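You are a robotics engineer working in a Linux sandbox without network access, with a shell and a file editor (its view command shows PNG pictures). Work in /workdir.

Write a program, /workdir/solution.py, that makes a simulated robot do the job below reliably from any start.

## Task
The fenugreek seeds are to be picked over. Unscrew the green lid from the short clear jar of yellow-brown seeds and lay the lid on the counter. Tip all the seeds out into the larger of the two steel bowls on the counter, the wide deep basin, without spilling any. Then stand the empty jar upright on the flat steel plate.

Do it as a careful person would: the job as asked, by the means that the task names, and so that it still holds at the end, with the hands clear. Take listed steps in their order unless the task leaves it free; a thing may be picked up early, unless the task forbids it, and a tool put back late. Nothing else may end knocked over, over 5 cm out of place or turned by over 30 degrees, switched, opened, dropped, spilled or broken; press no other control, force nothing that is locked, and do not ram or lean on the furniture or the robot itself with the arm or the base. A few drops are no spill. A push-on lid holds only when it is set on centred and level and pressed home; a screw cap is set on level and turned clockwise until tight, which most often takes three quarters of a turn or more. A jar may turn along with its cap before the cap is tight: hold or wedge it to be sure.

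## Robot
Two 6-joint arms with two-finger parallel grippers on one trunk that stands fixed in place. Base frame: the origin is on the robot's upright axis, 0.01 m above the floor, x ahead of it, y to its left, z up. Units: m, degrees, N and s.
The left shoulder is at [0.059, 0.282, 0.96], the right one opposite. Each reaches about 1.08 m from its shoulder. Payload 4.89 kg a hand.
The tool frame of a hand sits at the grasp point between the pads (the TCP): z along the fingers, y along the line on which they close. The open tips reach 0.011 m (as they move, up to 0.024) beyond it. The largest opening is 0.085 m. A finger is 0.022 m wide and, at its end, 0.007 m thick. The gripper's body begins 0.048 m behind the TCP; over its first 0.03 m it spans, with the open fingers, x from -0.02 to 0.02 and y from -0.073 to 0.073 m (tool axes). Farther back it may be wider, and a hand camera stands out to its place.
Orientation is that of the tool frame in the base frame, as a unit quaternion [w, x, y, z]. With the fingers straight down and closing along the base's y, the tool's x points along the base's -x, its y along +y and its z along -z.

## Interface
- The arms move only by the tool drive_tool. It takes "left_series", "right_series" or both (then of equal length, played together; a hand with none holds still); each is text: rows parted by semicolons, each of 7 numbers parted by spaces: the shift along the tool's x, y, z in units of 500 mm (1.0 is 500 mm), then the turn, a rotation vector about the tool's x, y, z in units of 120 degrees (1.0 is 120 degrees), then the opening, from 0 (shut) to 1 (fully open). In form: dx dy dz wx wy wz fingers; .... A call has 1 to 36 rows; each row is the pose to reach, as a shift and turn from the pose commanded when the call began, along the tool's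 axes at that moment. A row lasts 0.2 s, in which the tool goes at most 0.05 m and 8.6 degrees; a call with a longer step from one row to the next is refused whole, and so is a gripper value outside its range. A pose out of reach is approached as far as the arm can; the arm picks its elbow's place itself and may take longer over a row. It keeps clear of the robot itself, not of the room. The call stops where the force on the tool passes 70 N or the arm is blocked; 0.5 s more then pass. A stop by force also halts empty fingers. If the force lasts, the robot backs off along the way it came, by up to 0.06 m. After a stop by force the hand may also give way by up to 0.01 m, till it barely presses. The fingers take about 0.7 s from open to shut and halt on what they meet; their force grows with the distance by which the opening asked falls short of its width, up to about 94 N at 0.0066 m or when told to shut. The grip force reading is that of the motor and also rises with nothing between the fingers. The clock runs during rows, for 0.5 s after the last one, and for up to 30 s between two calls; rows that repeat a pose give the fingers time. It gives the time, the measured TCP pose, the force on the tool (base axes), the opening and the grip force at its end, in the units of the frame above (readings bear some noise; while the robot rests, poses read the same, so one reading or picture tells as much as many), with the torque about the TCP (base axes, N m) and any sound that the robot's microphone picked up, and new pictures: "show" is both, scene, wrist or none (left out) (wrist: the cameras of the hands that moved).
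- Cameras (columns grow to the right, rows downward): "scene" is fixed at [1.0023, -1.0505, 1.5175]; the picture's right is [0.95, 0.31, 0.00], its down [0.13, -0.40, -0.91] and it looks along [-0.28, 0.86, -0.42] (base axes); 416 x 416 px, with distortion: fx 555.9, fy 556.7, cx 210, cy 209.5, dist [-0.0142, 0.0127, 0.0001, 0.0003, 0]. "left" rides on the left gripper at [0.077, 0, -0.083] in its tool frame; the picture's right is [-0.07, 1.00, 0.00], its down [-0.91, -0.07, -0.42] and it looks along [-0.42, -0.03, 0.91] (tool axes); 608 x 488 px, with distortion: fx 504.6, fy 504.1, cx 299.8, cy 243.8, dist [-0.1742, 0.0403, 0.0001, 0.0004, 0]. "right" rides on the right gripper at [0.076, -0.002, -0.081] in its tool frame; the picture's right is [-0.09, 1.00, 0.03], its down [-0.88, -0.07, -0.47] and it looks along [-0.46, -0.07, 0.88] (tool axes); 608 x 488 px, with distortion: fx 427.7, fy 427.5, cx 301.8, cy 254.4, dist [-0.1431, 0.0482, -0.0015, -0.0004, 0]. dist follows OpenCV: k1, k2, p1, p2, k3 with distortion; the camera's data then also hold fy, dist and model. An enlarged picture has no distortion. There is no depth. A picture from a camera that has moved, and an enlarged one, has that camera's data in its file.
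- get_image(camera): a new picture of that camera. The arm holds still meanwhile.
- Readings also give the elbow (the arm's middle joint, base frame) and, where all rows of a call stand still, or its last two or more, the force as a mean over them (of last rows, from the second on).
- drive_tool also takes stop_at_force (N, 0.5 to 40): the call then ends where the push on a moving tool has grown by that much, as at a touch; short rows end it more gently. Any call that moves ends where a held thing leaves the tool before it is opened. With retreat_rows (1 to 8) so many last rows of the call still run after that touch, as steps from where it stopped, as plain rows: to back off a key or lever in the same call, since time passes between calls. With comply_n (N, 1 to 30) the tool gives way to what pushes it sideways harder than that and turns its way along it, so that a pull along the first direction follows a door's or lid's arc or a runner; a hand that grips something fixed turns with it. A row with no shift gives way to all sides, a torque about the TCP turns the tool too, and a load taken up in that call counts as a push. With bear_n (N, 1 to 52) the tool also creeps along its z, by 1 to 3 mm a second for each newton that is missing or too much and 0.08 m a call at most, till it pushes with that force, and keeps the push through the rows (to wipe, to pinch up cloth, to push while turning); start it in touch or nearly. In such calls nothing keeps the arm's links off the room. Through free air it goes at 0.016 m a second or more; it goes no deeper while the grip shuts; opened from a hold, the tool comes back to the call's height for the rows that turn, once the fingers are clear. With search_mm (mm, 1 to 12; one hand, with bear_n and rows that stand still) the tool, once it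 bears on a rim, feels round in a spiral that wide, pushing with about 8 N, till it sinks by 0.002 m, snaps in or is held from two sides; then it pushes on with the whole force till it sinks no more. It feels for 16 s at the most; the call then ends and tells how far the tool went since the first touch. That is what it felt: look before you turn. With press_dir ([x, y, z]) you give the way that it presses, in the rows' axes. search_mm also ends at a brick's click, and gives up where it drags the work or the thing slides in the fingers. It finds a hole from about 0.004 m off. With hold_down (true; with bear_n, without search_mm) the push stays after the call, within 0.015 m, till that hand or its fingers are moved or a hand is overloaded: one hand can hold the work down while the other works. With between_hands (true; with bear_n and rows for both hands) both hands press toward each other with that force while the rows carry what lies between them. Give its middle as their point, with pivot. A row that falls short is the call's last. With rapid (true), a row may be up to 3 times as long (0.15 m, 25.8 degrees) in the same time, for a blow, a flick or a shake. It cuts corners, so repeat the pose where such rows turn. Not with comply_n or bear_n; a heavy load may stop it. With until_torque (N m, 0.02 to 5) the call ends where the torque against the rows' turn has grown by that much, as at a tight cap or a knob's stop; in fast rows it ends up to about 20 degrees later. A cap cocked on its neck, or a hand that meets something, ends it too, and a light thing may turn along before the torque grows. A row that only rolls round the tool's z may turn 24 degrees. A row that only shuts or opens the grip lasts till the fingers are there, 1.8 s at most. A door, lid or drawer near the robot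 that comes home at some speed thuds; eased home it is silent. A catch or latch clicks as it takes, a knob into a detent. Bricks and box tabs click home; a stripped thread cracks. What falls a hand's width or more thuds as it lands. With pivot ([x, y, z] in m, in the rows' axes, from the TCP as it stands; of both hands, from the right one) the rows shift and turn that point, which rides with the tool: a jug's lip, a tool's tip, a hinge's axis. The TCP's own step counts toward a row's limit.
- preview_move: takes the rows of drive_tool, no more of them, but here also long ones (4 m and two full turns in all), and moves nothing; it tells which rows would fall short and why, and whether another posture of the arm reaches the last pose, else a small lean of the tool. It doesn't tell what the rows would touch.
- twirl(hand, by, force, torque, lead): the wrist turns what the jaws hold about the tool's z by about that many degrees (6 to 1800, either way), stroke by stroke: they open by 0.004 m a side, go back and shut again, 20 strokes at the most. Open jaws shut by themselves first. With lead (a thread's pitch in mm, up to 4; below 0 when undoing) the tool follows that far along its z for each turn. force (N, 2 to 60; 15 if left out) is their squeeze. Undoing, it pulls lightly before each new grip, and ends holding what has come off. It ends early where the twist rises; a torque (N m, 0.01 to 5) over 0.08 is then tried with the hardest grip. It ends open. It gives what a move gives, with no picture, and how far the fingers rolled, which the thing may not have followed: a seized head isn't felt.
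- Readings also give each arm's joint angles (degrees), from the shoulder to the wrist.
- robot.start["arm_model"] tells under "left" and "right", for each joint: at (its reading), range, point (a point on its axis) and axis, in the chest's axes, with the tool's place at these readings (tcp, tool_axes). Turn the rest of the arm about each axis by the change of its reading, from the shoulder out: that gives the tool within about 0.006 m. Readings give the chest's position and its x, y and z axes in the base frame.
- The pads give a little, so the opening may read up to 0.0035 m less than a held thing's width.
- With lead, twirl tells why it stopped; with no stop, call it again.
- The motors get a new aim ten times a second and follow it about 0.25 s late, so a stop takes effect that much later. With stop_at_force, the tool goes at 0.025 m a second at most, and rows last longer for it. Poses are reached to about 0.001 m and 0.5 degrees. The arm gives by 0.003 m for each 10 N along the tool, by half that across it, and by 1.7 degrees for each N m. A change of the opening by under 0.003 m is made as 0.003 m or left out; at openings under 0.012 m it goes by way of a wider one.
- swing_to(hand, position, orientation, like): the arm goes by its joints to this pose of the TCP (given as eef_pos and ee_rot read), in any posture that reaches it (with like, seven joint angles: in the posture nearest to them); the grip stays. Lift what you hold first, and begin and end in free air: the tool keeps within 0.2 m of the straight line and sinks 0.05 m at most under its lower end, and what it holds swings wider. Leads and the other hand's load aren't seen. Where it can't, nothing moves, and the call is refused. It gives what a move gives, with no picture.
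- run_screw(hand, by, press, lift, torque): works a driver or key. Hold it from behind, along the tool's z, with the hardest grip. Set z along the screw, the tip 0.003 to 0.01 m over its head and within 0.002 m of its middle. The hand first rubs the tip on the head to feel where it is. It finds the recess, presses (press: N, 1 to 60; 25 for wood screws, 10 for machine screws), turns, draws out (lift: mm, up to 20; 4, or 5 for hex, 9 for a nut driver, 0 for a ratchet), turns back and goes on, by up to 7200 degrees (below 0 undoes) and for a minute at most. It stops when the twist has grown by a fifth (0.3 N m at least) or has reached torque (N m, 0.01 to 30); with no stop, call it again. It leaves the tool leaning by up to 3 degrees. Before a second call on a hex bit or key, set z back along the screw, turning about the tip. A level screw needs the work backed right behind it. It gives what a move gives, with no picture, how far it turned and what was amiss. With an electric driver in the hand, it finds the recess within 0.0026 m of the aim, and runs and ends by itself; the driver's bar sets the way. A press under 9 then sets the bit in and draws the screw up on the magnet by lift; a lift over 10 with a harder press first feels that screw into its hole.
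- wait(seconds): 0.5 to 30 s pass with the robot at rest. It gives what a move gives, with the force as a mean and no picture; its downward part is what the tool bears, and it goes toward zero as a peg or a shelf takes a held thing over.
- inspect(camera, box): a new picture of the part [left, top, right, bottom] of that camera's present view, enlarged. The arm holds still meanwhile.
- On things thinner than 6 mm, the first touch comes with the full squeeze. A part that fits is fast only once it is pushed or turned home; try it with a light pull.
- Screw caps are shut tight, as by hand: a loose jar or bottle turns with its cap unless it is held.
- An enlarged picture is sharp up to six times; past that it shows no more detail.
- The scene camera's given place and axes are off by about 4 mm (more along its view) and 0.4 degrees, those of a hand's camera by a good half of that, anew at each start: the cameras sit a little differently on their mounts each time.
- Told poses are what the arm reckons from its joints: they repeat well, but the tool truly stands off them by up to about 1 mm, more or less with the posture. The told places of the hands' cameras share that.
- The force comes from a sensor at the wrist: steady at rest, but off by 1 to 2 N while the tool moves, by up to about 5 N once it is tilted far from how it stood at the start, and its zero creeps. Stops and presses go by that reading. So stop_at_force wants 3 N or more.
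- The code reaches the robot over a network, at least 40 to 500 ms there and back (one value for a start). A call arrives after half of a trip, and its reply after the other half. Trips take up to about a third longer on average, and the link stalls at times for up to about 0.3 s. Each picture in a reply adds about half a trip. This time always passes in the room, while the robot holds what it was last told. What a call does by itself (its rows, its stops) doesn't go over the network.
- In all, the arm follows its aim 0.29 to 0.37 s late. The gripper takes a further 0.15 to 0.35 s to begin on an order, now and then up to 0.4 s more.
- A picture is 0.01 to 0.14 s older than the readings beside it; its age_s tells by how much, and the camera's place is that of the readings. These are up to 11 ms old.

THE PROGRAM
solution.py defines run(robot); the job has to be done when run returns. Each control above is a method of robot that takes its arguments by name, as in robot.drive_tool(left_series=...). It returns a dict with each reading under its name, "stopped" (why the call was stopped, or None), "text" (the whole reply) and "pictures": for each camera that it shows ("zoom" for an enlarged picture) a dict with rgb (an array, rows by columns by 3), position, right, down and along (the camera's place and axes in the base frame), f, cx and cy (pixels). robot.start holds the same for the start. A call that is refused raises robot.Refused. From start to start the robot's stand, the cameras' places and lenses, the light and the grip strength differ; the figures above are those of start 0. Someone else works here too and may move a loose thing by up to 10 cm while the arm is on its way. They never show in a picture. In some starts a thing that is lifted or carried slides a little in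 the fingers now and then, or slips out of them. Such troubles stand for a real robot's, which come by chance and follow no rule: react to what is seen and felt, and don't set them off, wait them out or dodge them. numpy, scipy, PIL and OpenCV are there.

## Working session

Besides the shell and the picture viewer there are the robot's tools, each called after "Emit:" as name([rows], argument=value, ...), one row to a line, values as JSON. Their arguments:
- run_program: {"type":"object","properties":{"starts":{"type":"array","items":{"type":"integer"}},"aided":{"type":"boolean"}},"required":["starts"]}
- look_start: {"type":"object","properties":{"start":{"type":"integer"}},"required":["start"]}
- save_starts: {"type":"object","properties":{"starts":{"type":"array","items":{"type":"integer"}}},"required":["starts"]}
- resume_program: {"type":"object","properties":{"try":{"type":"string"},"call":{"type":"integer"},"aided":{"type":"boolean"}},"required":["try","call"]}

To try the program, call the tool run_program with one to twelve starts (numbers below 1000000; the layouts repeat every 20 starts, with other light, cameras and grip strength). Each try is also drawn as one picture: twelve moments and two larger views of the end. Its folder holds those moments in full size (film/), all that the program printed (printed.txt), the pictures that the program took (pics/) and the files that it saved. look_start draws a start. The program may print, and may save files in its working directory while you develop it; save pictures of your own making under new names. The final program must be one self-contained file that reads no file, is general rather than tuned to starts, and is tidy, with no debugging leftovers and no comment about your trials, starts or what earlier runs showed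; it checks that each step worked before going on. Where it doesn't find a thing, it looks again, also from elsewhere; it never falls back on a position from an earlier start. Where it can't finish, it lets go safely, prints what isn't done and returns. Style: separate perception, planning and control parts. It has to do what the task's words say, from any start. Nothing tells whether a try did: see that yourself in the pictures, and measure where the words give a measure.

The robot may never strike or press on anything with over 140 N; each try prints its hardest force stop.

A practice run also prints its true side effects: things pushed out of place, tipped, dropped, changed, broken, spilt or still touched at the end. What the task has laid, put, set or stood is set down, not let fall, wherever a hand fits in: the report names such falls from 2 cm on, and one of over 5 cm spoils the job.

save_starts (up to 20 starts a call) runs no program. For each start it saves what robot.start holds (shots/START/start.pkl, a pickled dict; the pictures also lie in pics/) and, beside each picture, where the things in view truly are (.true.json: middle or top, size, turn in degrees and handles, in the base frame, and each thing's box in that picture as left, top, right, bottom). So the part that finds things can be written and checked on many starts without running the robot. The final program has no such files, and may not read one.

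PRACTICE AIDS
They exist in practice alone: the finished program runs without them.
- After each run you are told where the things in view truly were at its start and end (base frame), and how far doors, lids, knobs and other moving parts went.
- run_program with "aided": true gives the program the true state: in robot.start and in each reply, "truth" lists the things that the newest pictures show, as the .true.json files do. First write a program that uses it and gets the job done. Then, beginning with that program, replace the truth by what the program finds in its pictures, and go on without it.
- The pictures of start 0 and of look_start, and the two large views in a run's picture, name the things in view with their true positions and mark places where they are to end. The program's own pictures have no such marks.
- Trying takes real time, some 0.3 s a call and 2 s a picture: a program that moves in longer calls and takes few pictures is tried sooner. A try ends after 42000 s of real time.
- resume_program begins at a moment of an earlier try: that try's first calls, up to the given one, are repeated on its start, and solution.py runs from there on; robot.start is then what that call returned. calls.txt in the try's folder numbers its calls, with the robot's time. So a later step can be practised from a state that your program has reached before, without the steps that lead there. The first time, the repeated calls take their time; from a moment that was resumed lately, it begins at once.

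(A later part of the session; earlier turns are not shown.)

```bash
cd /workdir && ls && ls runs | tail -30 && wc -l src/*.py dev/spy.py dev/faults.py && cat dev/build.sh
```

```text
dev
pics
runs
shots
solution.py
src
start0
010_start1219
010_start201
010_start302
010_start403
010_start504
010_start605
010_start707
010_start808
010_start910
011_start3
012_start2000
012_start2101
012_start2202
012_start2304
012_start2405
012_start2506
012_start2607
012_start2708
012_start2809
012_start2910
013_start0
013_start1
013_start10
013_start2
013_start4
013_start5
013_start6
013_start7
013_start8
013_start9
  139 src/a_head.py
  444 src/b_see.py
  217 src/c_plan.py
  142 src/d_move.py
  261 src/e_job.py
   48 dev/spy.py
   49 dev/faults.py
 1300 total
#!/bin/bash
# usage: build.sh [extra dev files...]
cd /workdir && cat src/[a-e]_*.py "$@" > solution.py && python -c "import solution" && wc -l solution.py; rm -rf __pycache__
```

```bash
cd /workdir && cat src/a_head.py src/b_see.py
```

```text
"""Open the jar of fenugreek seeds, tip them into the basin and stand the jar on the plate.

The right hand holds the jar on the counter while the left one unscrews the lid and lays it
down. The left hand then takes the jar from the side, pours, and sets it on the plate, while
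the right hand's camera watches. Lengths are in metres and angles in degrees, in the base frame.
"""
from collections import namedtuple
from contextlib import suppress
from dataclasses import dataclass, replace
from itertools import combinations, product

import cv2
import numpy as np
from scipy import ndimage
from scipy.optimize import least_squares
from scipy.spatial.transform import Rotation

UP = np.array([0.0, 0.0, 1.0])

# The jar's proportions: the first four in radii of its lid, the others in radii of the jar.
LID_HEIGHT = 0.50
LID_THICKNESS = 0.10
CLOSED_HEIGHT = 2.35
JAR_RADIUS = 1.035
MOUTH_RADIUS = 0.89
HEAP_RADIUS = 0.89


class Trouble(Exception):
    """A step did not work out."""


def require(value, complaint):
    if not value:
        raise Trouble(complaint)
    return value


# ======================================================================================
# Geometry
# ======================================================================================

def unit(vector):
    vector = np.asarray(vector, float)
    return vector / np.maximum(np.linalg.norm(vector, axis=-1, keepdims=True), 1e-12)


def distance(a, b):
    return np.linalg.norm(np.subtract(a, b), axis=-1)


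def turn(axis, angle):
    return cv2.Rodrigues(unit(axis) * np.radians(angle))[0]


def turn_vector(rotation):
    return Rotation.from_matrix(rotation).as_rotvec(degrees=True)


def heading(azimuth):
    return turn(UP, azimuth)[:, 0]


def azimuth_of(vector):
    return float(np.degrees(np.arctan2(vector[1], vector[0])))


def wrapped(angle):
    return (angle + 180) % 360 - 180


def ring(count):
    angles = np.linspace(0, 2 * np.pi, count, endpoint=False)
    return np.c_[np.cos(angles), np.sin(angles)]


def square_grid(centre, half_width, cell):
    steps = np.arange(-half_width, half_width + cell / 2, cell)
    return np.stack(np.meshgrid(steps, steps, indexing="ij"), axis=-1) + centre


def at_height(xy, z):
    xy = np.asarray(xy, float)[..., :2]
    return np.concatenate([xy, np.full(xy.shape[:-1] + (1,), z)], axis=-1)


def aim(azimuth, pitch, roll=0.0):
    """Tool axes with the fingers toward azimuth and pitched down; unrolled, the camera is on top."""
    level = np.array([[0.0, 0.0, 1.0], [0.0, -1.0, 0.0], [1.0, 0.0, 0.0]])
    return turn(UP, azimuth) @ turn([0, 1, 0], pitch) @ level @ turn(UP, roll)


@dataclass(frozen=True, eq=False)
class Pose:
    position: np.ndarray
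    axes: np.ndarray

    def shifted(self, shift):
        return Pose(self.position + shift, self.axes)

    def at_height(self, z):
        return Pose(at_height(self.position, z), self.axes)

    def to_base(self, points):
        return np.asarray(points) @ self.axes.T + self.position

    def to_tool(self, points):
        return (np.asarray(points) - self.position) @ self.axes


@dataclass(frozen=True, eq=False)
class Cylinder:
    """An upright round thing."""
    xy: np.ndarray
    radius: float
    foot: float
    top: float

    @property
    def height(self):
        return self.top - self.foot

    @property
    def middle(self):
        return at_height(self.xy, (self.foot + self.top) / 2)

    def standing_at(self, xy, foot):
        return Cylinder(np.array(xy[:2]), self.radius, foot, foot + self.height)

    def gap_to(self, points):
        """How far the points lie from the cylinder, which counts as solid down to the floor."""
        beside = np.maximum(distance(points[..., :2], self.xy) - self.radius, 0)
        return np.hypot(beside, np.maximum(points[..., 2] - self.top, 0))

    def edges(self):
        circle = self.xy + self.radius * ring(24)
        return np.r_[at_height(circle, self.foot), at_height(circle, self.top)]


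# ======================================================================================
# Perception
# ======================================================================================

class View:
    """A picture with its camera and, for a hand's camera, that hand's pose and opening."""

    def __init__(self, picture, tool=None, opening=0.0):
        self.rgb = white_balanced(np.asarray(picture["rgb"], np.float32))
        self.grey = self.rgb.mean(axis=2)
        self.size = np.array(self.grey.shape[::-1])
        self.origin = np.array(picture["position"], float)
        self.axes = np.array([picture[key] for key in ("right", "down", "along")], float)
        self.focal = np.array([picture["f"], picture.get("fy", picture["f"])], float)
        self.centre = np.array([picture["cx"], picture["cy"]], float)
        self.dist = np.array(picture.get("dist", np.zeros(5)), float)
        self.tool, self.opening = tool, opening

    def _distorted(self, xy):
        k1, k2, p1, p2, k3 = self.dist
        x, y = xy[..., 0], xy[..., 1]
        r2 = x * x + y * y
        gain = 1 + r2 * (k1 + r2 * (k2 + r2 * k3))
        return np.stack([x * gain + 2 * p1 * x * y + p2 * (r2 + 2 * x * x),
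                         y * gain + 2 * p2 * x * y + p1 * (r2 + 2 * y * y)], axis=-1)

    def rays(self, pixels):
        seen = (np.asarray(pixels, float) - self.centre) / self.focal
        xy = seen.copy()
        for _ in range(10):
            xy += seen - self._distorted(xy)
        return unit(at_height(xy, 1.0) @ self.axes)

    def on_level(self, pixels, z):
        """Where the pixels' rays meet the level z; rays that miss it end up far away."""
        rays = self.rays(pixels)
        return self.origin[:2] + rays[..., :2] * (z - self.origin[2]) / np.minimum(rays[..., 2:], -1e-3)

    def project(self, points):
        """The points' pixels, and which of them lie in the picture."""
        local = (np.asarray(points) - self.origin) @ self.axes.T
        xy = local[..., :2] / np.maximum(local[..., 2:], 1e-3)
        pixels = self._distorted(np.clip(xy, -1.1, 1.1)) * self.focal + self.centre
        inside = ((pixels >= 0) & (pixels <= self.size - 1) & (np.abs(xy) < 1.1)).all(axis=-1)
        return pixels, inside & (local[..., 2] > 0.01)

    def unobstructed(self, pixels):
        """Which pixels are off the picture's border and off the camera's own fingers."""
        free = ((pixels > 2) & (pixels < self.size - 3)).all(axis=-1)
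        if self.tool is None:
            return free
        start, rays = self.tool.to_tool(self.origin), self.rays(pixels) @ self.tool.axes + 1e-9
        pad = self.opening / 2 - 0.004
        boxes = [([-0.015, pad, -0.03], [0.015, pad + 0.022, 0.022]),
                 ([-0.023, pad, -0.06], [0.023, 0.078, -0.016])]
        for box, side in product(boxes, (1, -1)):
            reach = (np.array(box) * [1, side, 1] - start) / rays[..., None, :]
            free &= reach.min(axis=-2).max(axis=-1) > reach.max(axis=-2).min(axis=-1)
        return free

    def sample(self, image, points):
        """The image's values at a grid of points, and which of these lie in the picture."""
        pixels, inside = self.project(points)
        return cv2.remap(image, pixels.astype(np.float32), None, cv2.INTER_LINEAR,
                         borderMode=cv2.BORDER_REPLICATE), inside

    def covered_by(self, points):
        """Mask of the pixels inside the outline of the points."""
        mask = np.zeros(self.grey.shape, np.uint8)
        cv2.fillConvexPoly(mask, cv2.convexHull(self.project(points)[0].astype(np.int32)), 1)
        return mask > 0

    def pixel_size(self, point):
        return distance(point, self.origin) / self.focal[0]


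def white_balanced(rgb):
    pixels = rgb[::4, ::4].reshape(-1, 3)
    high, low = pixels.max(axis=1), pixels.min(axis=1)
    neutral = pixels[(low > 0.65 * high) & (low > 20) & (high < 245)]
    if len(neutral) < 100:
        return rgb
    return rgb / np.median(neutral / neutral.mean(axis=1, keepdims=True), axis=0)


def greenness(view):
    """Strength of the lid's colour at each pixel, zero for other colours."""
    red, green, blue = cv2.split(cv2.GaussianBlur(view.rgb, (0, 0), 1.0))
    strength = green - red
    return strength * ((strength > np.maximum(0.17 * green, 12)) & (green - blue > 0.3 * strength))


def seediness(view):
    """Strength of the seeds' yellow-brown at each pixel, zero for other colours."""
    red, green, blue = cv2.split(cv2.GaussianBlur(view.rgb, (0, 0), 1.0))
    strength = red - blue
    hue = (green - blue) / np.maximum(strength, 1)
    return strength * ((strength > np.maximum(0.4 * red, 16)) & (hue > 0.35) & (hue < 0.88))


@dataclass(frozen=True, eq=False)
class Blob:
    view: View
    centre: np.ndarray
    area: float
    outline: np.ndarray

    def radius_at(self, point):
        """Radius of a ball at that point that looks as large as the blob."""
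        slant = self.view.rays(self.centre) @ self.view.axes[2]
        return np.sqrt(self.area * slant ** 3 / np.pi) * self.view.pixel_size(point)


def find_blobs(view, strength, faint, gap):
    """Patches of one colour, without their fainter mirror images; gaps in pixels are bridged."""
    labels, count = ndimage.label(cv2.dilate(strength, np.ones((9, 9))) > 0)
    mask = np.zeros(strength.shape, np.uint8)
    for index, box in enumerate(ndimage.find_objects(labels, count), 1):
        part = strength[box] * (labels[box] == index)
        mask[box] |= part > faint * np.percentile(part[part > 0], 80)
    mask = cv2.morphologyEx(mask, cv2.MORPH_OPEN, np.ones((3, 3)))
    mask = cv2.morphologyEx(mask, cv2.MORPH_CLOSE, cv2.getStructuringElement(cv2.MORPH_ELLIPSE, (gap, gap)))
    blobs = []
    for contour in cv2.findContours(mask, cv2.RETR_EXTERNAL, cv2.CHAIN_APPROX_NONE)[0]:
        moments = cv2.moments(contour)
        outline = contour[::max(1, len(contour) // 150), 0].astype(float)
        outline = outline[view.unobstructed(outline)]
        if moments["m00"] > 60 and len(outline) > 15:
            centre = np.array([moments["m10"], moments["m01"]]) / moments["m00"]
            blobs.append(Blob(view, centre, moments["m00"], outline))
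    return blobs


def green_blobs(view):
    return find_blobs(view, greenness(view), faint=0.2, gap=5)


def outline_errors(cylinder, blob):
    """By how many pixels each point of the blob's outline lies outside the cylinder's outline."""
    view = blob.view
    low, high = view.on_level(blob.outline, cylinder.foot), view.on_level(blob.outline, cylinder.top)
    span = high - low
    share = ((cylinder.xy - low) * span).sum(axis=1) / ((span * span).sum(axis=1) + 1e-12)
    offset = low + np.clip(share, 0, 1)[:, None] * span - cylinder.xy
    slope = (span * unit(offset)).sum(axis=1) / cylinder.height
    miss = (np.linalg.norm(offset, axis=1) - cylinder.radius) / np.hypot(1, slope)
    return miss / view.pixel_size(cylinder.middle)


def fit_outlines(blobs, build, guess, slack):
    """The cylinder build(parameters) that fits the blobs, and the share of outline that it explains."""
    def errors(parameters):
        return np.concatenate([outline_errors(build(parameters), blob) for blob in blobs])

    rough = least_squares(errors, guess, loss="soft_l1", f_scale=2 * slack, x_scale=0.01, max_nfev=25)
    fine = least_squares(errors, rough.x, loss="cauchy", f_scale=slack, x_scale=0.01, max_nfev=25)
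    return build(fine.x), np.mean(np.abs(fine.fun) < 2.5 * slack)


def crossing(origins, rays):
    """The point nearest to all the rays, and its greatest distance from one of them."""
    across = [np.eye(3) - np.outer(ray, ray) for ray in rays]
    point = np.linalg.lstsq(sum(across), sum(a @ o for a, o in zip(across, origins)), rcond=None)[0]
    return point, max(np.linalg.norm(a @ (point - o)) for a, o in zip(across, origins))


def in_workspace(point):
    return 0.3 < point[0] < 1.3 and abs(point[1]) < 0.75 and 0.6 < point[2] < 1.2


def lid_shape(x, y, top, radius):
    return Cylinder(np.array([x, y]), radius, top - LID_HEIGHT * radius, top)


def jar_under(lid, counter):
    return Cylinder(lid.xy, JAR_RADIUS * lid.radius, counter, lid.top - LID_THICKNESS * lid.radius)


def find_lid(views):
    """The green lid, placed and sized from two or more views; None if they agree on none."""
    blobs = [green_blobs(view) for view in views]
    best = []
    for pair in (pair for lists in combinations(blobs, 2) for pair in product(*lists)):
        point, miss = crossing([b.view.origin for b in pair], [b.view.rays(b.centre) for b in pair])
        size = max(blob.radius_at(point) for blob in pair)
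        if miss > 0.012 or not in_workspace(point) or not 0.02 < size < 0.048:
            continue
        agreeing = [blob for blob in sum(blobs, []) if blob.radius_at(point) > 0.7 * size and
                    distance(blob.view.project(point)[0], blob.centre) * blob.view.pixel_size(point) < 0.02]
        if len(agreeing) > max(len(best), 1):
            best, guess = agreeing, [*point, size]
    if not best:
        return None
    lid, share = fit_outlines(best, lambda p: lid_shape(*p), guess, slack=2.0)
    return lid if share > 0.55 and 0.022 < lid.radius < 0.04 else None


def follow_lid(view, lid):
    """Where one view shows a lid of known size and height, near its last place; else None."""
    for blob in sorted(green_blobs(view), key=lambda blob: -blob.area):
        xy = view.on_level(blob.centre, lid.middle[2])
        if distance(xy, lid.xy) < 0.2 and 0.7 < blob.radius_at(at_height(xy, lid.top)) / lid.radius < 1.35:
            found, share = fit_outlines([blob], lambda p: replace(lid, xy=p), xy,
                                        slack=max(2.0, 0.0008 / view.pixel_size(lid.middle)))
            if share > 0.55:
                return found
    return None


def clear_of(places, radius, others):
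    """At which places a thing of that radius could stand without overlapping the others."""
    return np.all([distance(places, other.xy) > other.radius + radius for other in others], axis=0)


def follow_seeds(view, jar, others):
    """Where one view shows the open jar, told by the heap of seeds in it; else None."""
    radius = HEAP_RADIUS * jar.radius
    level = jar.foot + 0.25 * jar.height
    pixel = view.pixel_size(jar.middle)

    def build(p):
        return Cylinder(p[:2], radius, jar.foot + 0.004, jar.foot + np.clip(p[2], 0.01, 0.85 * jar.height))

    blobs = find_blobs(view, seediness(view), faint=0.4, gap=int(0.012 / pixel) | 1)
    for blob in sorted(blobs, key=lambda blob: -blob.area):
        xy = view.on_level(blob.centre, level)
        size = blob.radius_at(at_height(xy, level)) / radius
        if distance(xy, jar.xy) < 0.16 and 0.6 < size < 1.6 and clear_of(xy, 0.0, others):
            heap, share = fit_outlines([blob], build, [*xy, 0.45 * jar.height], slack=max(2.0, 0.0015 / pixel))
            if share > 0.5:
                return replace(jar, xy=heap.xy)
    return None


def follow_glass(view, jar, others, reach):
    """Where the faint lines of an upright clear jar's mouth, foot and sides show best; else None."""
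    image = cv2.GaussianBlur(np.log(view.grey + 25), (0, 0), 1.0)
    slope = cv2.Sobel(image, cv2.CV_32F, 1, 0) + 1j * cv2.Sobel(image, cv2.CV_32F, 0, 1)
    # Squared as complex numbers, the slopes on both sides of a thin line add up.
    grain = ndimage.gaussian_filter(slope ** 2, 2.0) / (ndimage.gaussian_filter(np.abs(slope) ** 2, 2.0) + 3e-4)

    circle = jar.radius * ring(48)
    side = jar.radius * heading(azimuth_of(jar.middle - view.origin) + 90)
    walls = [sign * side + z * UP for sign in (1, -1) for z in np.linspace(jar.foot, jar.top, 14)[1:-1]]
    outline = np.r_[at_height(MOUTH_RADIUS * circle, jar.top), at_height(0.97 * circle, jar.foot + 0.003), walls]
    along = np.r_[unit(np.cross(UP, outline[:-len(walls)])), [UP] * len(walls)]

    places = square_grid(jar.xy, reach, 0.0015).reshape(-1, 2)
    points = at_height(places, 0.0)[:, None] + outline
    pixels, inside = view.project(points)
    tangents = unit(view.project(points + 0.001 * along)[0] - pixels) @ [1, 1j]
    columns, rows = np.moveaxis(np.rint(pixels * inside[..., None]).astype(int), -1, 0)
    agreement = -(grain[rows, columns] * tangents.conj() ** 2).real * inside
    scores = agreement.mean(axis=1) * clear_of(places, jar.radius / 2, others)
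    return replace(jar, xy=places[scores.argmax()]) if scores.max() > 0.33 else None


def follow_jar(view, jar, others):
    """Where one view shows the open jar, full or empty, upright near its last place; else None."""
    full = follow_seeds(view, jar, others)
    if full:
        return follow_glass(view, full, others, reach=0.015) or full
    return follow_glass(view, jar, others, reach=0.11)


def slide_in_hand(before, after):
    """How far the seeds are seen to have shifted between two pictures of the hand that holds their jar."""
    finder = cv2.ORB_create(1000, fastThreshold=8)
    (old, old_looks), (new, new_looks) = (
        finder.detectAndCompute(cv2.convertScaleAbs(view.grey), (seediness(view) > 0).astype(np.uint8) * 255)
        for view in (before, after))
    matches = cv2.BFMatcher(cv2.NORM_HAMMING, crossCheck=True).match(old_looks, new_looks) if old and new else []
    if len(matches) < 30:
        return 0.0
    sources = np.array([old[match.queryIdx].pt for match in matches])
    targets = np.array([new[match.trainIdx].pt for match in matches])
    warp, agreeing = cv2.estimateAffinePartial2D(sources, targets, ransacReprojThreshold=4)
    if warp is None or agreeing.sum() < 30:
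        return 0.0
    middle, growth = sources.mean(axis=0), np.linalg.norm(warp[:, 0])
    shift = distance(before.rays(warp @ [*middle, 1]) / growth, before.rays(middle))
    return shift * distance(before.origin, before.tool.position)


def seed_area(view, outline_points):
    """The area that seeds cover within the outline of these points."""
    seeds = (seediness(view) > 30) & view.covered_by(outline_points)
    pixels = cv2.morphologyEx(seeds.astype(np.uint8), cv2.MORPH_OPEN, np.ones((3, 3))).sum()
    return pixels * view.pixel_size(outline_points.mean(axis=0)) ** 2


def level_edges(view, z):
    """The picture's edges cast on the level z, with their normals toward the brighter side."""
    image = cv2.GaussianBlur(np.log(view.grey + 25), (0, 0), 1.2) * 400
    dx, dy = cv2.Sobel(image, cv2.CV_32F, 1, 0), cv2.Sobel(image, cv2.CV_32F, 0, 1)
    edges = cv2.Canny(dx.astype(np.int16), dy.astype(np.int16), 110, 260, L2gradient=True)
    _, labels, stats, _ = cv2.connectedComponentsWithStats(edges)
    rows, columns = np.nonzero((edges > 0) & (stats[:, 2:4].max(axis=1) > 18)[labels])
    pixels = np.c_[columns, rows].astype(float)
    gradient = unit(np.c_[dx[rows, columns], dy[rows, columns]])
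    points = view.on_level(pixels, z)
    along = view.on_level(pixels + gradient[:, ::-1] * [1, -1], z) - points
    normals = unit(along[:, ::-1] * [1, -1])
    normals *= np.sign((normals * (view.on_level(pixels + gradient, z) - points)).sum(axis=1))[:, None]
    keep = view.unobstructed(pixels) & (distance(points, [0.8, 0.0]) < 0.7)
    return points[keep], normals[keep], np.minimum(np.linalg.norm(along[keep], axis=1), 0.004)


def refine_circle(points, normals, centre, radius):
    """The circle through the edges near a guess, with the share of it that they cover."""
    for band in (0.008, 0.005, 0.003, 0.0025):
        facing = (unit(centre - points) * normals).sum(axis=1) > 0.93
        near = points[facing & (np.abs(distance(points, centre) - radius) < band)]
        if len(near) < 30:
            return centre, radius, 0.0
        solution = np.linalg.lstsq(at_height(2 * near, 1.0), (near * near).sum(axis=1), rcond=None)[0]
        centre = solution[:2]
        radius = distance(near, centre).mean()
    sectors = np.floor(np.arctan2(*(near - centre).T) / (2 * np.pi) * 48)
    return centre, radius, len(np.unique(sectors)) / 48


def find_circles(view, z, smallest, largest):
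    """Level circles, bright inside, as they appear on the level z: (centre, radius, coverage)."""
    points, normals, lengths = level_edges(view, z)
    if len(points) < 30:
        return []
    cell = 0.004
    corner = points.min(axis=0) - largest - cell
    shape = tuple(((points.max(axis=0) + largest - corner) / cell).astype(int) + 2)
    radii = np.arange(smallest, largest, 0.003)
    votes = np.zeros((len(radii),) + shape, np.float32)
    for layer, radius in zip(votes, radii):
        cells = ((points + radius * normals - corner) / cell).astype(int)
        np.add.at(layer, tuple(cells.T), lengths / (2 * np.pi * radius))
        layer[:] = cv2.GaussianBlur(layer, (0, 0), 1.0)
    peaks = np.argwhere((votes == ndimage.maximum_filter(votes, (3, 5, 5))) & (votes > 0.012))
    circles = []
    for layer, *cells in sorted(peaks, key=lambda peak: -votes[tuple(peak)])[:25]:
        centre, radius, coverage = refine_circle(points, normals, corner + (np.array(cells) + 0.5) * cell, radii[layer])
        known = any(distance(centre, c) + abs(radius - r) < 0.005 for c, r, _ in circles)
        if coverage > 0.42 and smallest < radius < largest and not known:
            circles.append((centre, radius, coverage))
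    return circles


def find_vessels(views, counter):
    """Round steel things whose rims show in two views or more, widest first."""
    level = counter + 0.04
    cones = [[(view.origin, unit(at_height(centre, level) - view.origin), radius / (view.origin[2] - level), coverage)
              for centre, radius, coverage in find_circles(view, level, 0.045, 0.15)] for view in views]
    rims = []
    for group in (group for count in (2, 3) for lists in combinations(cones, count) for group in product(*lists)):
        origins, rays, spreads, coverages = map(np.array, zip(*group))
        point, miss = crossing(origins, rays)
        radii = spreads * (origins[:, 2] - point[2])
        apart = (rays @ rays.T).min() < np.cos(np.radians(15))
        if apart and miss < 0.008 and np.ptp(radii) < 0.005 and -0.005 < point[2] - counter < 0.15:
            rims.append((coverages.sum() + 30 * radii.mean(), Cylinder(point[:2], radii.mean(), counter, point[2])))
    vessels = []
    for _, rim in sorted(rims, key=lambda rim: -rim[0]):
        if all(distance(rim.xy, other.xy) > 0.7 * (rim.radius + other.radius) for other in vessels):
            vessels.append(rim)
    return sorted(vessels, key=lambda vessel: -vessel.radius)


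def basin_and_plate(vessels):
    """The widest deep vessel and the widest flat one; None for one that is missing."""
    wide = [vessel for vessel in vessels if vessel.radius > 0.08]
    return (next((vessel for vessel in wide if vessel.height > 0.5 * vessel.radius), None),
            next((vessel for vessel in wide if vessel.height < 0.38 * vessel.radius), None))


def follow_vessel(view, vessel):
    """Where one view shows a rim of known size and height, near its last place; else None."""
    circles = [(coverage, centre) for centre, radius, coverage
               in find_circles(view, vessel.top, vessel.radius - 0.012, vessel.radius + 0.012)
               if abs(radius - vessel.radius) < 0.005 and distance(centre, vessel.xy) < 0.15]
    return replace(vessel, xy=max(circles, key=lambda circle: circle[0])[1]) if circles else None


def find_bare_places(views, jar):
    """Places near the jar with nothing but counter for a hand's width all round."""
    cell = 0.005
    points = at_height(square_grid(jar.xy, 0.32, cell), jar.foot)
    around = np.abs(distance(points[..., :2], jar.xy) - 0.08) < 0.03
    bare = np.zeros(around.shape, bool)
    for view in views:
        window = int(0.014 / view.pixel_size(jar.middle)) | 1
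        smooth = cv2.medianBlur(cv2.convertScaleAbs(view.rgb), window)
        colour, seen = view.sample(np.log(smooth + np.float32(25)), points)
        seen &= view.unobstructed(view.project(points)[0])
        if (seen & around).any():
            change = colour - np.median(colour[seen & around], axis=0)
            bare |= seen & (np.abs(change.mean(axis=-1)) < 0.45) & (np.ptp(change, axis=-1) < 0.15)
    room = ndimage.distance_transform_edt(np.pad(bare, 1))[1:-1, 1:-1] * cell
    return points[room > 0.06, :2]


@dataclass
class Things:
    """What is known of the counter and of the things on it."""
    counter: float
    lid: Cylinder
    jar: Cylinder
    basin: Cylinder
    plate: Cylinder
    others: list
    bare_places: np.ndarray

    @property
    def closed(self):
        return self.lid.foot > self.jar.middle[2]

    def besides(self, *excluded):
        """The other things on the counter; a lid on the jar counts as a part of it."""
        standing = [self.jar, self.basin, self.plate, *self.others] + ([] if self.closed else [self.lid])
        return [thing for thing in standing if thing not in excluded]

    def note_lid(self, lid):
        self.lid = lid
        if self.closed:
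            self.jar = jar_under(lid, self.counter)


def find_things(hand_views, scene_view, known):
    """The things as the views show them. The counter and an opened jar stay as they were known."""
    views = [*hand_views, scene_view]
    lid = find_lid(views)
    if lid is None:
        return None
    counter = known.counter if known else lid.top - CLOSED_HEIGHT * lid.radius
    if lid.foot < counter + lid.radius:
        lid, jar = lid.standing_at(lid.xy, counter), known.jar
    else:
        jar = jar_under(lid, counter)
    vessels = find_vessels(views, counter)
    basin, plate = basin_and_plate(vessels)
    if basin is None or plate is None:
        return None
    others = [vessel for vessel in vessels if vessel not in (basin, plate)]
    return Things(counter, lid, jar, basin, plate, others, find_bare_places(hand_views, jar))
```

```bash
cd /workdir && cat src/c_plan.py src/d_move.py
```

```text
# ======================================================================================
# Planning
# ======================================================================================

# Joint angles near which the arms' postures lie.
FROM_ABOVE = (20, 30, 80, 110, 90, -70)
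WRIST_LOW = (10, 35, 100, 190, 70, 130)
WRIST_HIGH = (20, 20, 100, 10, -90, 0)

# Balls that cover an open hand with its camera: centre in the tool frame, and radius.
HAND_BALLS = np.array([
    [0, 0.048, 0, 0.014], [0, 0.054, -0.03, 0.018], [0, 0.052, -0.06, 0.023],
    [0, -0.048, 0, 0.014], [0, -0.054, -0.03, 0.018], [0, -0.052, -0.06, 0.023],
    [0.08, 0, -0.1, 0.025], [-0.04, 0, -0.104, 0.028],
    [0, 0, -0.1, 0.045], [0, 0, -0.15, 0.045], [0, 0, -0.2, 0.045], [0, 0, -0.25, 0.06]])
WRIST_RADIUS = 0.065
MARGIN = 0.005
TRUNK = Cylinder(np.zeros(2), 0.13, 0.0, 2.0)

# How far the fingertips reach beyond the TCP when shut, and when they hold the lid.
SHUT_REACH = 0.024
HOLDING_REACH = 0.0185

TOP_AZIMUTH = 30
HOLD_PITCH = 18
CARRY_PITCH = 35
HALF_STROKE = 40

# The hand's roll and pitch, its height over the basin's rim, and the turn per row on the way there.
Stage = namedtuple("Stage", "roll pitch height swivel")
POUR_STAGES = [Stage(0, CARRY_PITCH, 0.08, 8), Stage(50, 25, 0.07, 6), Stage(105, 14, 0.07, 6),
               Stage(125, 9, 0.075, 2), Stage(150, 3, 0.10, 2), Stage(175, -3, 0.13, 2)]
# How far the seeds fly on beyond the jar's lip.
THROW = 0.035


class Arm:
    """The kinematics of one arm."""
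    JOINTS = [0, 1, 3, 4, 5, 6]

    def __init__(self, start, side):
        model = start["arm_model"][side]
        chest = Pose(np.array(start["chest position"]), np.array(start["chest axes"]).T)
        self.zero, limits, points, axes = (np.array(model[key], float)[self.JOINTS]
                                           for key in ("at", "range", "point", "axis"))
        self.lowest, self.highest = limits[:, 0] + 4, limits[:, 1] - 4
        self.points, self.axes = chest.to_base(points), axes @ chest.axes.T
        self.tool = Pose(chest.to_base(model["tcp"]), chest.axes @ np.array(model["tool_axes"]).T)

    def forward(self, angles):
        """The tool's pose, and the joints' points and axes, at these angles."""
        moved, points, axes = Pose(np.zeros(3), np.eye(3)), [], []
        for point, axis, angle in zip(self.points, self.axes, angles - self.zero):
            points.append(moved.to_base(point))
            axes.append(moved.axes @ axis)
            rotation = turn(axes[-1], angle)
            moved = Pose(rotation @ (moved.position - points[-1]) + points[-1], rotation @ moved.axes)
        return Pose(moved.to_base(self.tool.position), moved.axes @ self.tool.axes), np.array(points), np.array(axes)

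    def solve(self, pose, posture):
        """Joint angles that reach the pose in that posture; None if there are none."""
        angles = np.array(posture, float)
        for _ in range(50):
            tool, points, axes = self.forward(angles)
            error = np.r_[pose.position - tool.position, 0.3 * np.radians(turn_vector(pose.axes @ tool.axes.T))]
            if np.linalg.norm(error) < 2e-4:
                return angles
            jacobian = np.r_[np.cross(axes, tool.position - points).T, 0.3 * axes.T]
            step = np.degrees(jacobian.T @ np.linalg.solve(jacobian @ jacobian.T + 1e-4 * np.eye(6), error))
            angles = np.clip(angles + step * 20 / max(20, np.abs(step).max()), self.lowest, self.highest)
        return None

    def fits(self, pose, posture, obstacles):
        """Whether the pose is in reach, with hand and wrist clear of the obstacles."""
        angles = self.solve(pose, posture)
        if angles is None:
            return False
        centres = np.r_[pose.to_base(HAND_BALLS[:, :3]), self.forward(angles)[1][3:5]]
        radii = np.r_[HAND_BALLS[:, 3], WRIST_RADIUS, WRIST_RADIUS]
        return all((thing.gap_to(centres) > radii + MARGIN).all() for thing in [TRUNK, *obstacles])

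    def first_fitting(self, plans, posture, obstacles):
        """The first list of poses that all fit; else None."""
        return next((plan for plan in plans if all(self.fits(pose, posture, obstacles) for pose in plan[::-1])), None)

    def carry_azimuth(self, xy):
        """The fingers' azimuth at that place that leaves the wrist well within its range."""
        way = xy - self.points[0, :2]
        offset = (self.points[4] - self.points[0]) @ self.axes[1]
        return azimuth_of(way) - np.degrees(np.arcsin(offset / np.linalg.norm(way))) - 14


def fanned(spread, step=5):
    """Offsets of up to spread either way, the smallest first."""
    return sorted(range(-spread, spread + 1, step), key=abs)


def from_above(xy, z, azimuth=TOP_AZIMUTH):
    return Pose(at_height(xy, z), aim(azimuth, 90))


def from_the_side(jar, azimuth, pitch, stations):
    """Poses that lie (back, up) from a grip round the jar's middle, and that grip."""
    grip = Pose(jar.middle + 0.001 * UP - 0.004 * heading(azimuth), aim(azimuth, pitch))
    return [grip.shifted(up * UP - back * heading(azimuth)) for back, up in stations] + [grip]


def hover_height(things):
    return max(things.lid.top, things.jar.top, things.basin.top) + 0.06


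def carry_height(things):
    return things.basin.top + POUR_STAGES[0].height


def lid_grip_height(foot):
    return foot + HOLDING_REACH + 0.001


def plan_lookouts(z):
    """Pairs of poses from which the left and the right hand overlook the counter."""
    return [(Pose(at_height(left, z), aim(*left_aim)), Pose(at_height(right, z - 0.03), aim(*right_aim)))
            for left, left_aim, right, right_aim in [((0.56, 0.24), (155, 98), (0.47, -0.20), (28, 32)),
                                                     ((0.58, 0.08), (170, 100), (0.47, -0.30), (15, 28)),
                                                     ((0.54, 0.36), (165, 102), (0.45, -0.10), (25, 30))]]


def plan_watch(arm, things):
    """The right hand's way to where it sees the basin and the plate, out of the left hand's way."""
    plans = ([Pose(at_height(things.basin.xy - [0.19, 0.15], things.counter + height), aim(azimuth, pitch))]
             for height, pitch in ((0.27, 26), (0.2, 14)) for azimuth in range(35, 10, -5))
    return arm.first_fitting(plans, WRIST_HIGH, [])


def plan_free_places(things, azimuth, reach):
    """Bare places well off the other things and no nearer the counter's edge than the jar,
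    those first that are nearest to the given side of the jar."""
    jar, places = things.jar, things.bare_places
    places = places[clear_of(places, 0.08, things.besides(things.lid)) & (places[:, 0] > jar.xy[0])]
    require(len(places), "there is no free place on the counter")
    return places[np.argsort(distance(places, jar.xy + reach * heading(azimuth)[:2]))]


def plan_lid_place(things):
    return plan_free_places(things, azimuth=62, reach=0.145)[0]


def plan_lid_grip(arm, things):
    lid = things.lid
    plans = ([from_above(lid.xy, z, azimuth) for z in (hover_height(things), lid_grip_height(lid.foot))]
             for azimuth in range(TOP_AZIMUTH, TOP_AZIMUTH + 170, 10))
    return arm.first_fitting(plans, FROM_ABOVE, things.besides(things.jar if things.closed else lid))


def plan_hold(arm, things):
    """The right hand's way to the jar, low and flat enough to leave the lid to the left hand."""
    plans = (from_the_side(things.jar, TOP_AZIMUTH - 5 + offset, HOLD_PITCH, [(0.11, 0.06), (0.07, 0.005)])
             for offset in fanned(15))
    return arm.first_fitting(plans, WRIST_HIGH, things.besides(things.jar))


def plan_stroke(arm, grip, hold):
    """The first and last azimuth of an unscrewing stroke, which keeps off the holding fingers."""
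    middle = azimuth_of(hold.axes[:, 2])
    firsts = np.arange(middle - HALF_STROKE, middle + HALF_STROKE / 2, 2)
    reached = [first for first in firsts if arm.fits(Pose(grip.position, aim(first, 90)), FROM_ABOVE, [])]
    return require(reached, "the wrist has no room to turn the lid")[0], middle + HALF_STROKE


def plan_jar_grip(arm, things):
    azimuth = arm.carry_azimuth(things.jar.xy)
    plans = (from_the_side(things.jar, azimuth + offset, CARRY_PITCH, [(0.08, 0.2), (0.07, 0.05)])
             for offset in fanned(45))
    on_plate = distance(things.jar.xy, things.plate.xy) < things.plate.radius
    return arm.first_fitting(plans, WRIST_LOW, things.besides(things.jar, things.plate if on_plate else None))


def has_room(left_arm, right_arm, things):
    """Whether both hands can get at the jar from the side."""
    return plan_hold(right_arm, things) and plan_jar_grip(left_arm, things)


def plan_roomy_place(left_arm, right_arm, things):
    for xy in plan_free_places(things, azimuth=90, reach=0.1)[:400:20]:
        if has_room(left_arm, right_arm, replace(things, jar=replace(things.jar, xy=xy))):
            return xy
    raise Trouble("there is no place where the jar could be held")


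def plan_pour(arm, things, grip):
    """One pose for each stage, such that the seeds land in the basin's middle."""
    jar, basin = things.jar, things.basin
    mouth, axis = grip.to_tool(at_height(jar.xy, jar.top)), UP @ grip.axes

    def pose_at(stage, azimuth):
        axes = aim(azimuth, stage.pitch, stage.roll)
        outward = axes @ axis
        downhill = unit(outward * outward[2] - UP) if stage.roll else np.zeros(3)
        landing = axes @ mouth + MOUTH_RADIUS * jar.radius * downhill + THROW * outward
        return Pose(at_height(basin.xy - landing[:2], basin.top + stage.height), axes)

    plans = ([pose_at(stage, arm.carry_azimuth(basin.xy) + offset) for stage in POUR_STAGES] for offset in fanned(45))
    return arm.first_fitting(plans, WRIST_LOW, things.besides(jar))


def plan_set_down(arm, things):
    """The way to the plate's middle, or to as near it on its flat part as the arm can reach."""
    jar, plate = things.jar, things.plate
    inward = unit(arm.points[0, :2] - plate.xy)
    stations = [(0.13, carry_height(things) - jar.middle[2]), (0.05, 0.06), (0.0, 0.045)]
    choices = sorted(product(np.arange(0, 0.78 * plate.radius - jar.radius, 0.005), fanned(40, 10)),
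                     key=lambda choice: choice[0] / 0.005 + abs(choice[1]) / 5)
    plans = (from_the_side(jar.standing_at(plate.xy + short * inward, things.counter),
                           arm.carry_azimuth(plate.xy) + offset, CARRY_PITCH, stations) for short, offset in choices)
    return arm.first_fitting(plans, WRIST_LOW, things.besides(jar, plate))


# ======================================================================================
# Control
# ======================================================================================

FULL_OPENING = 0.085
ROWS_PER_CALL = 36


def interpolate(poses, step, swivel):
    """Poses that follow the first one through the others, at most step and swivel apart."""
    between = []
    for start, end in zip(poses, poses[1:]):
        shift, twist = end.position - start.position, turn_vector(start.axes.T @ end.axes)
        angle = np.linalg.norm(twist)
        count = int(max(np.linalg.norm(shift) / step, angle / swivel)) + 1
        between += [Pose(start.position + share * shift, start.axes @ turn(twist, share * angle))
                    for share in np.arange(1, count + 1) / count]
    return between


class Link:
    """Calls the robot and keeps its latest readings."""

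    def __init__(self, robot):
        self.robot, self.readings = robot, dict(robot.start)

    def call(self, control, **arguments):
        try:
            reply = getattr(self.robot, control)(**arguments)
        except self.robot.Refused as refusal:
            raise Trouble(f"the robot refused {control}: {refusal}") from refusal
        self.readings.update(reply)
        return reply

    def picture(self, camera):
        return self.call("get_image", camera=camera)["pictures"][camera]


class Hand:
    """One arm with its gripper and camera."""

    def __init__(self, link, side):
        self.link, self.side = link, side
        self.arm = Arm(link.readings, side)
        self.camera_error = np.zeros(3)
        self.asked_opening = FULL_OPENING
        self.taken_at, self.held_width = None, 0.0

    @property
    def pose(self):
        w, x, y, z = self.link.readings[f"{self.side}_ee_rot"]
        return Pose(np.array(self.link.readings[f"{self.side}_eef_pos"]), Rotation.from_quat([x, y, z, w]).as_matrix())

    @property
    def height(self):
        return self.pose.position[2]

    @property
    def width(self):
        return self.link.readings[f"{self.side}_gripper_width"]

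    def look(self):
        view = View(self.link.picture(self.side), self.pose, self.width)
        view.origin -= self.pose.axes @ self.camera_error
        return view

    def drive(self, *poses, step=0.03, swivel=8, **options):
        """Pass through the poses; tells why the robot stopped before their end, if it did."""
        path = interpolate([self.pose, *poses], step, swivel)
        stopped = None
        while path and not stopped:
            start = self.pose
            rows = [np.r_[start.to_tool(pose.position) / 0.5, turn_vector(start.axes.T @ pose.axes) / 120,
                          self.asked_opening / FULL_OPENING] for pose in path[:ROWS_PER_CALL]]
            series = "; ".join(" ".join(f"{value:.5f}" for value in row) for row in rows)
            stopped = self.link.call("drive_tool", **{f"{self.side}_series": series}, **options)["stopped"]
            path = path[ROWS_PER_CALL:]
        if self.taken_at and self.width < self.held_width - 0.01:
            self.taken_at = None
            raise Trouble(f"the {self.side} hand has lost what it held")
        return stopped

    def move(self, *poses, **options):
        stopped = self.drive(*poses, **options)
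        require(not stopped, stopped)
        require(distance(self.pose.position, poses[-1].position) < 0.01, f"the {self.side} hand fell short")

    def creep(self, *poses):
        """Move slowly, and give up at a touch."""
        self.move(*poses, step=0.005, stop_at_force=7)

    def swing(self, pose, posture):
        angles = self.arm.solve(pose, posture)
        require(angles is not None, f"a pose is out of the {self.side} arm's reach")
        x, y, z, w = Rotation.from_matrix(pose.axes).as_quat().tolist()
        stopped = self.link.call("swing_to", hand=self.side, position=pose.position.tolist(),
                                 orientation=[w, x, y, z], like=np.insert(angles, 2, 0.0).tolist())["stopped"]
        require(not stopped, stopped)

    def feel(self, z):
        """Go gently up or down to the height z; tells whether something resists on the way."""
        return bool(self.drive(self.pose.at_height(z), step=0.002, stop_at_force=4))

    def touch_down(self, expected, leeway):
        """Sink till the hand or its load bears on something, as a second push has to confirm."""
        if self.height > expected + leeway:
            self.creep(self.pose.at_height(expected + leeway))
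        before = np.inf
        while before - self.height > 0.002:
            before = self.height
            require(self.feel(expected - leeway), f"the {self.side} hand met nothing to bear on")

    def set_opening(self, width):
        self.asked_opening = min(width, FULL_OPENING)
        self.drive(self.pose)

    def grip(self, thing):
        self.set_opening(2 * thing.radius - 0.022)
        require(abs(self.width - 2 * thing.radius) < 0.008, f"the {self.side} hand missed its grip")
        self.taken_at, self.held_width = self.pose, self.width

    def release(self, width=FULL_OPENING):
        self.taken_at = None
        self.set_opening(width)

    def put_back(self, z):
        """Bring the load back, at the height z, to where it was taken from, and set it down."""
        home = self.taken_at
        if distance(self.pose.position[:2], home.position[:2]) > 0.01:
            self.drive(self.pose.at_height(z), home.at_height(z), step=0.02)
        if self.height > home.position[2] + 0.004:
            self.feel(home.position[2] - 0.02)

    def withdraw(self, z):
        """Back off along the fingers, then rise to the height z, if the hand is below it."""
        if self.height < z:
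            back = self.pose.shifted(-0.08 * self.pose.axes[:, 2])
            inward = unit(at_height(self.arm.points[0] - back.position, 0.0))
            self.drive(back, step=0.015)
            self.drive(back.shifted(0.05 * inward).at_height(max(z, self.height)))
```

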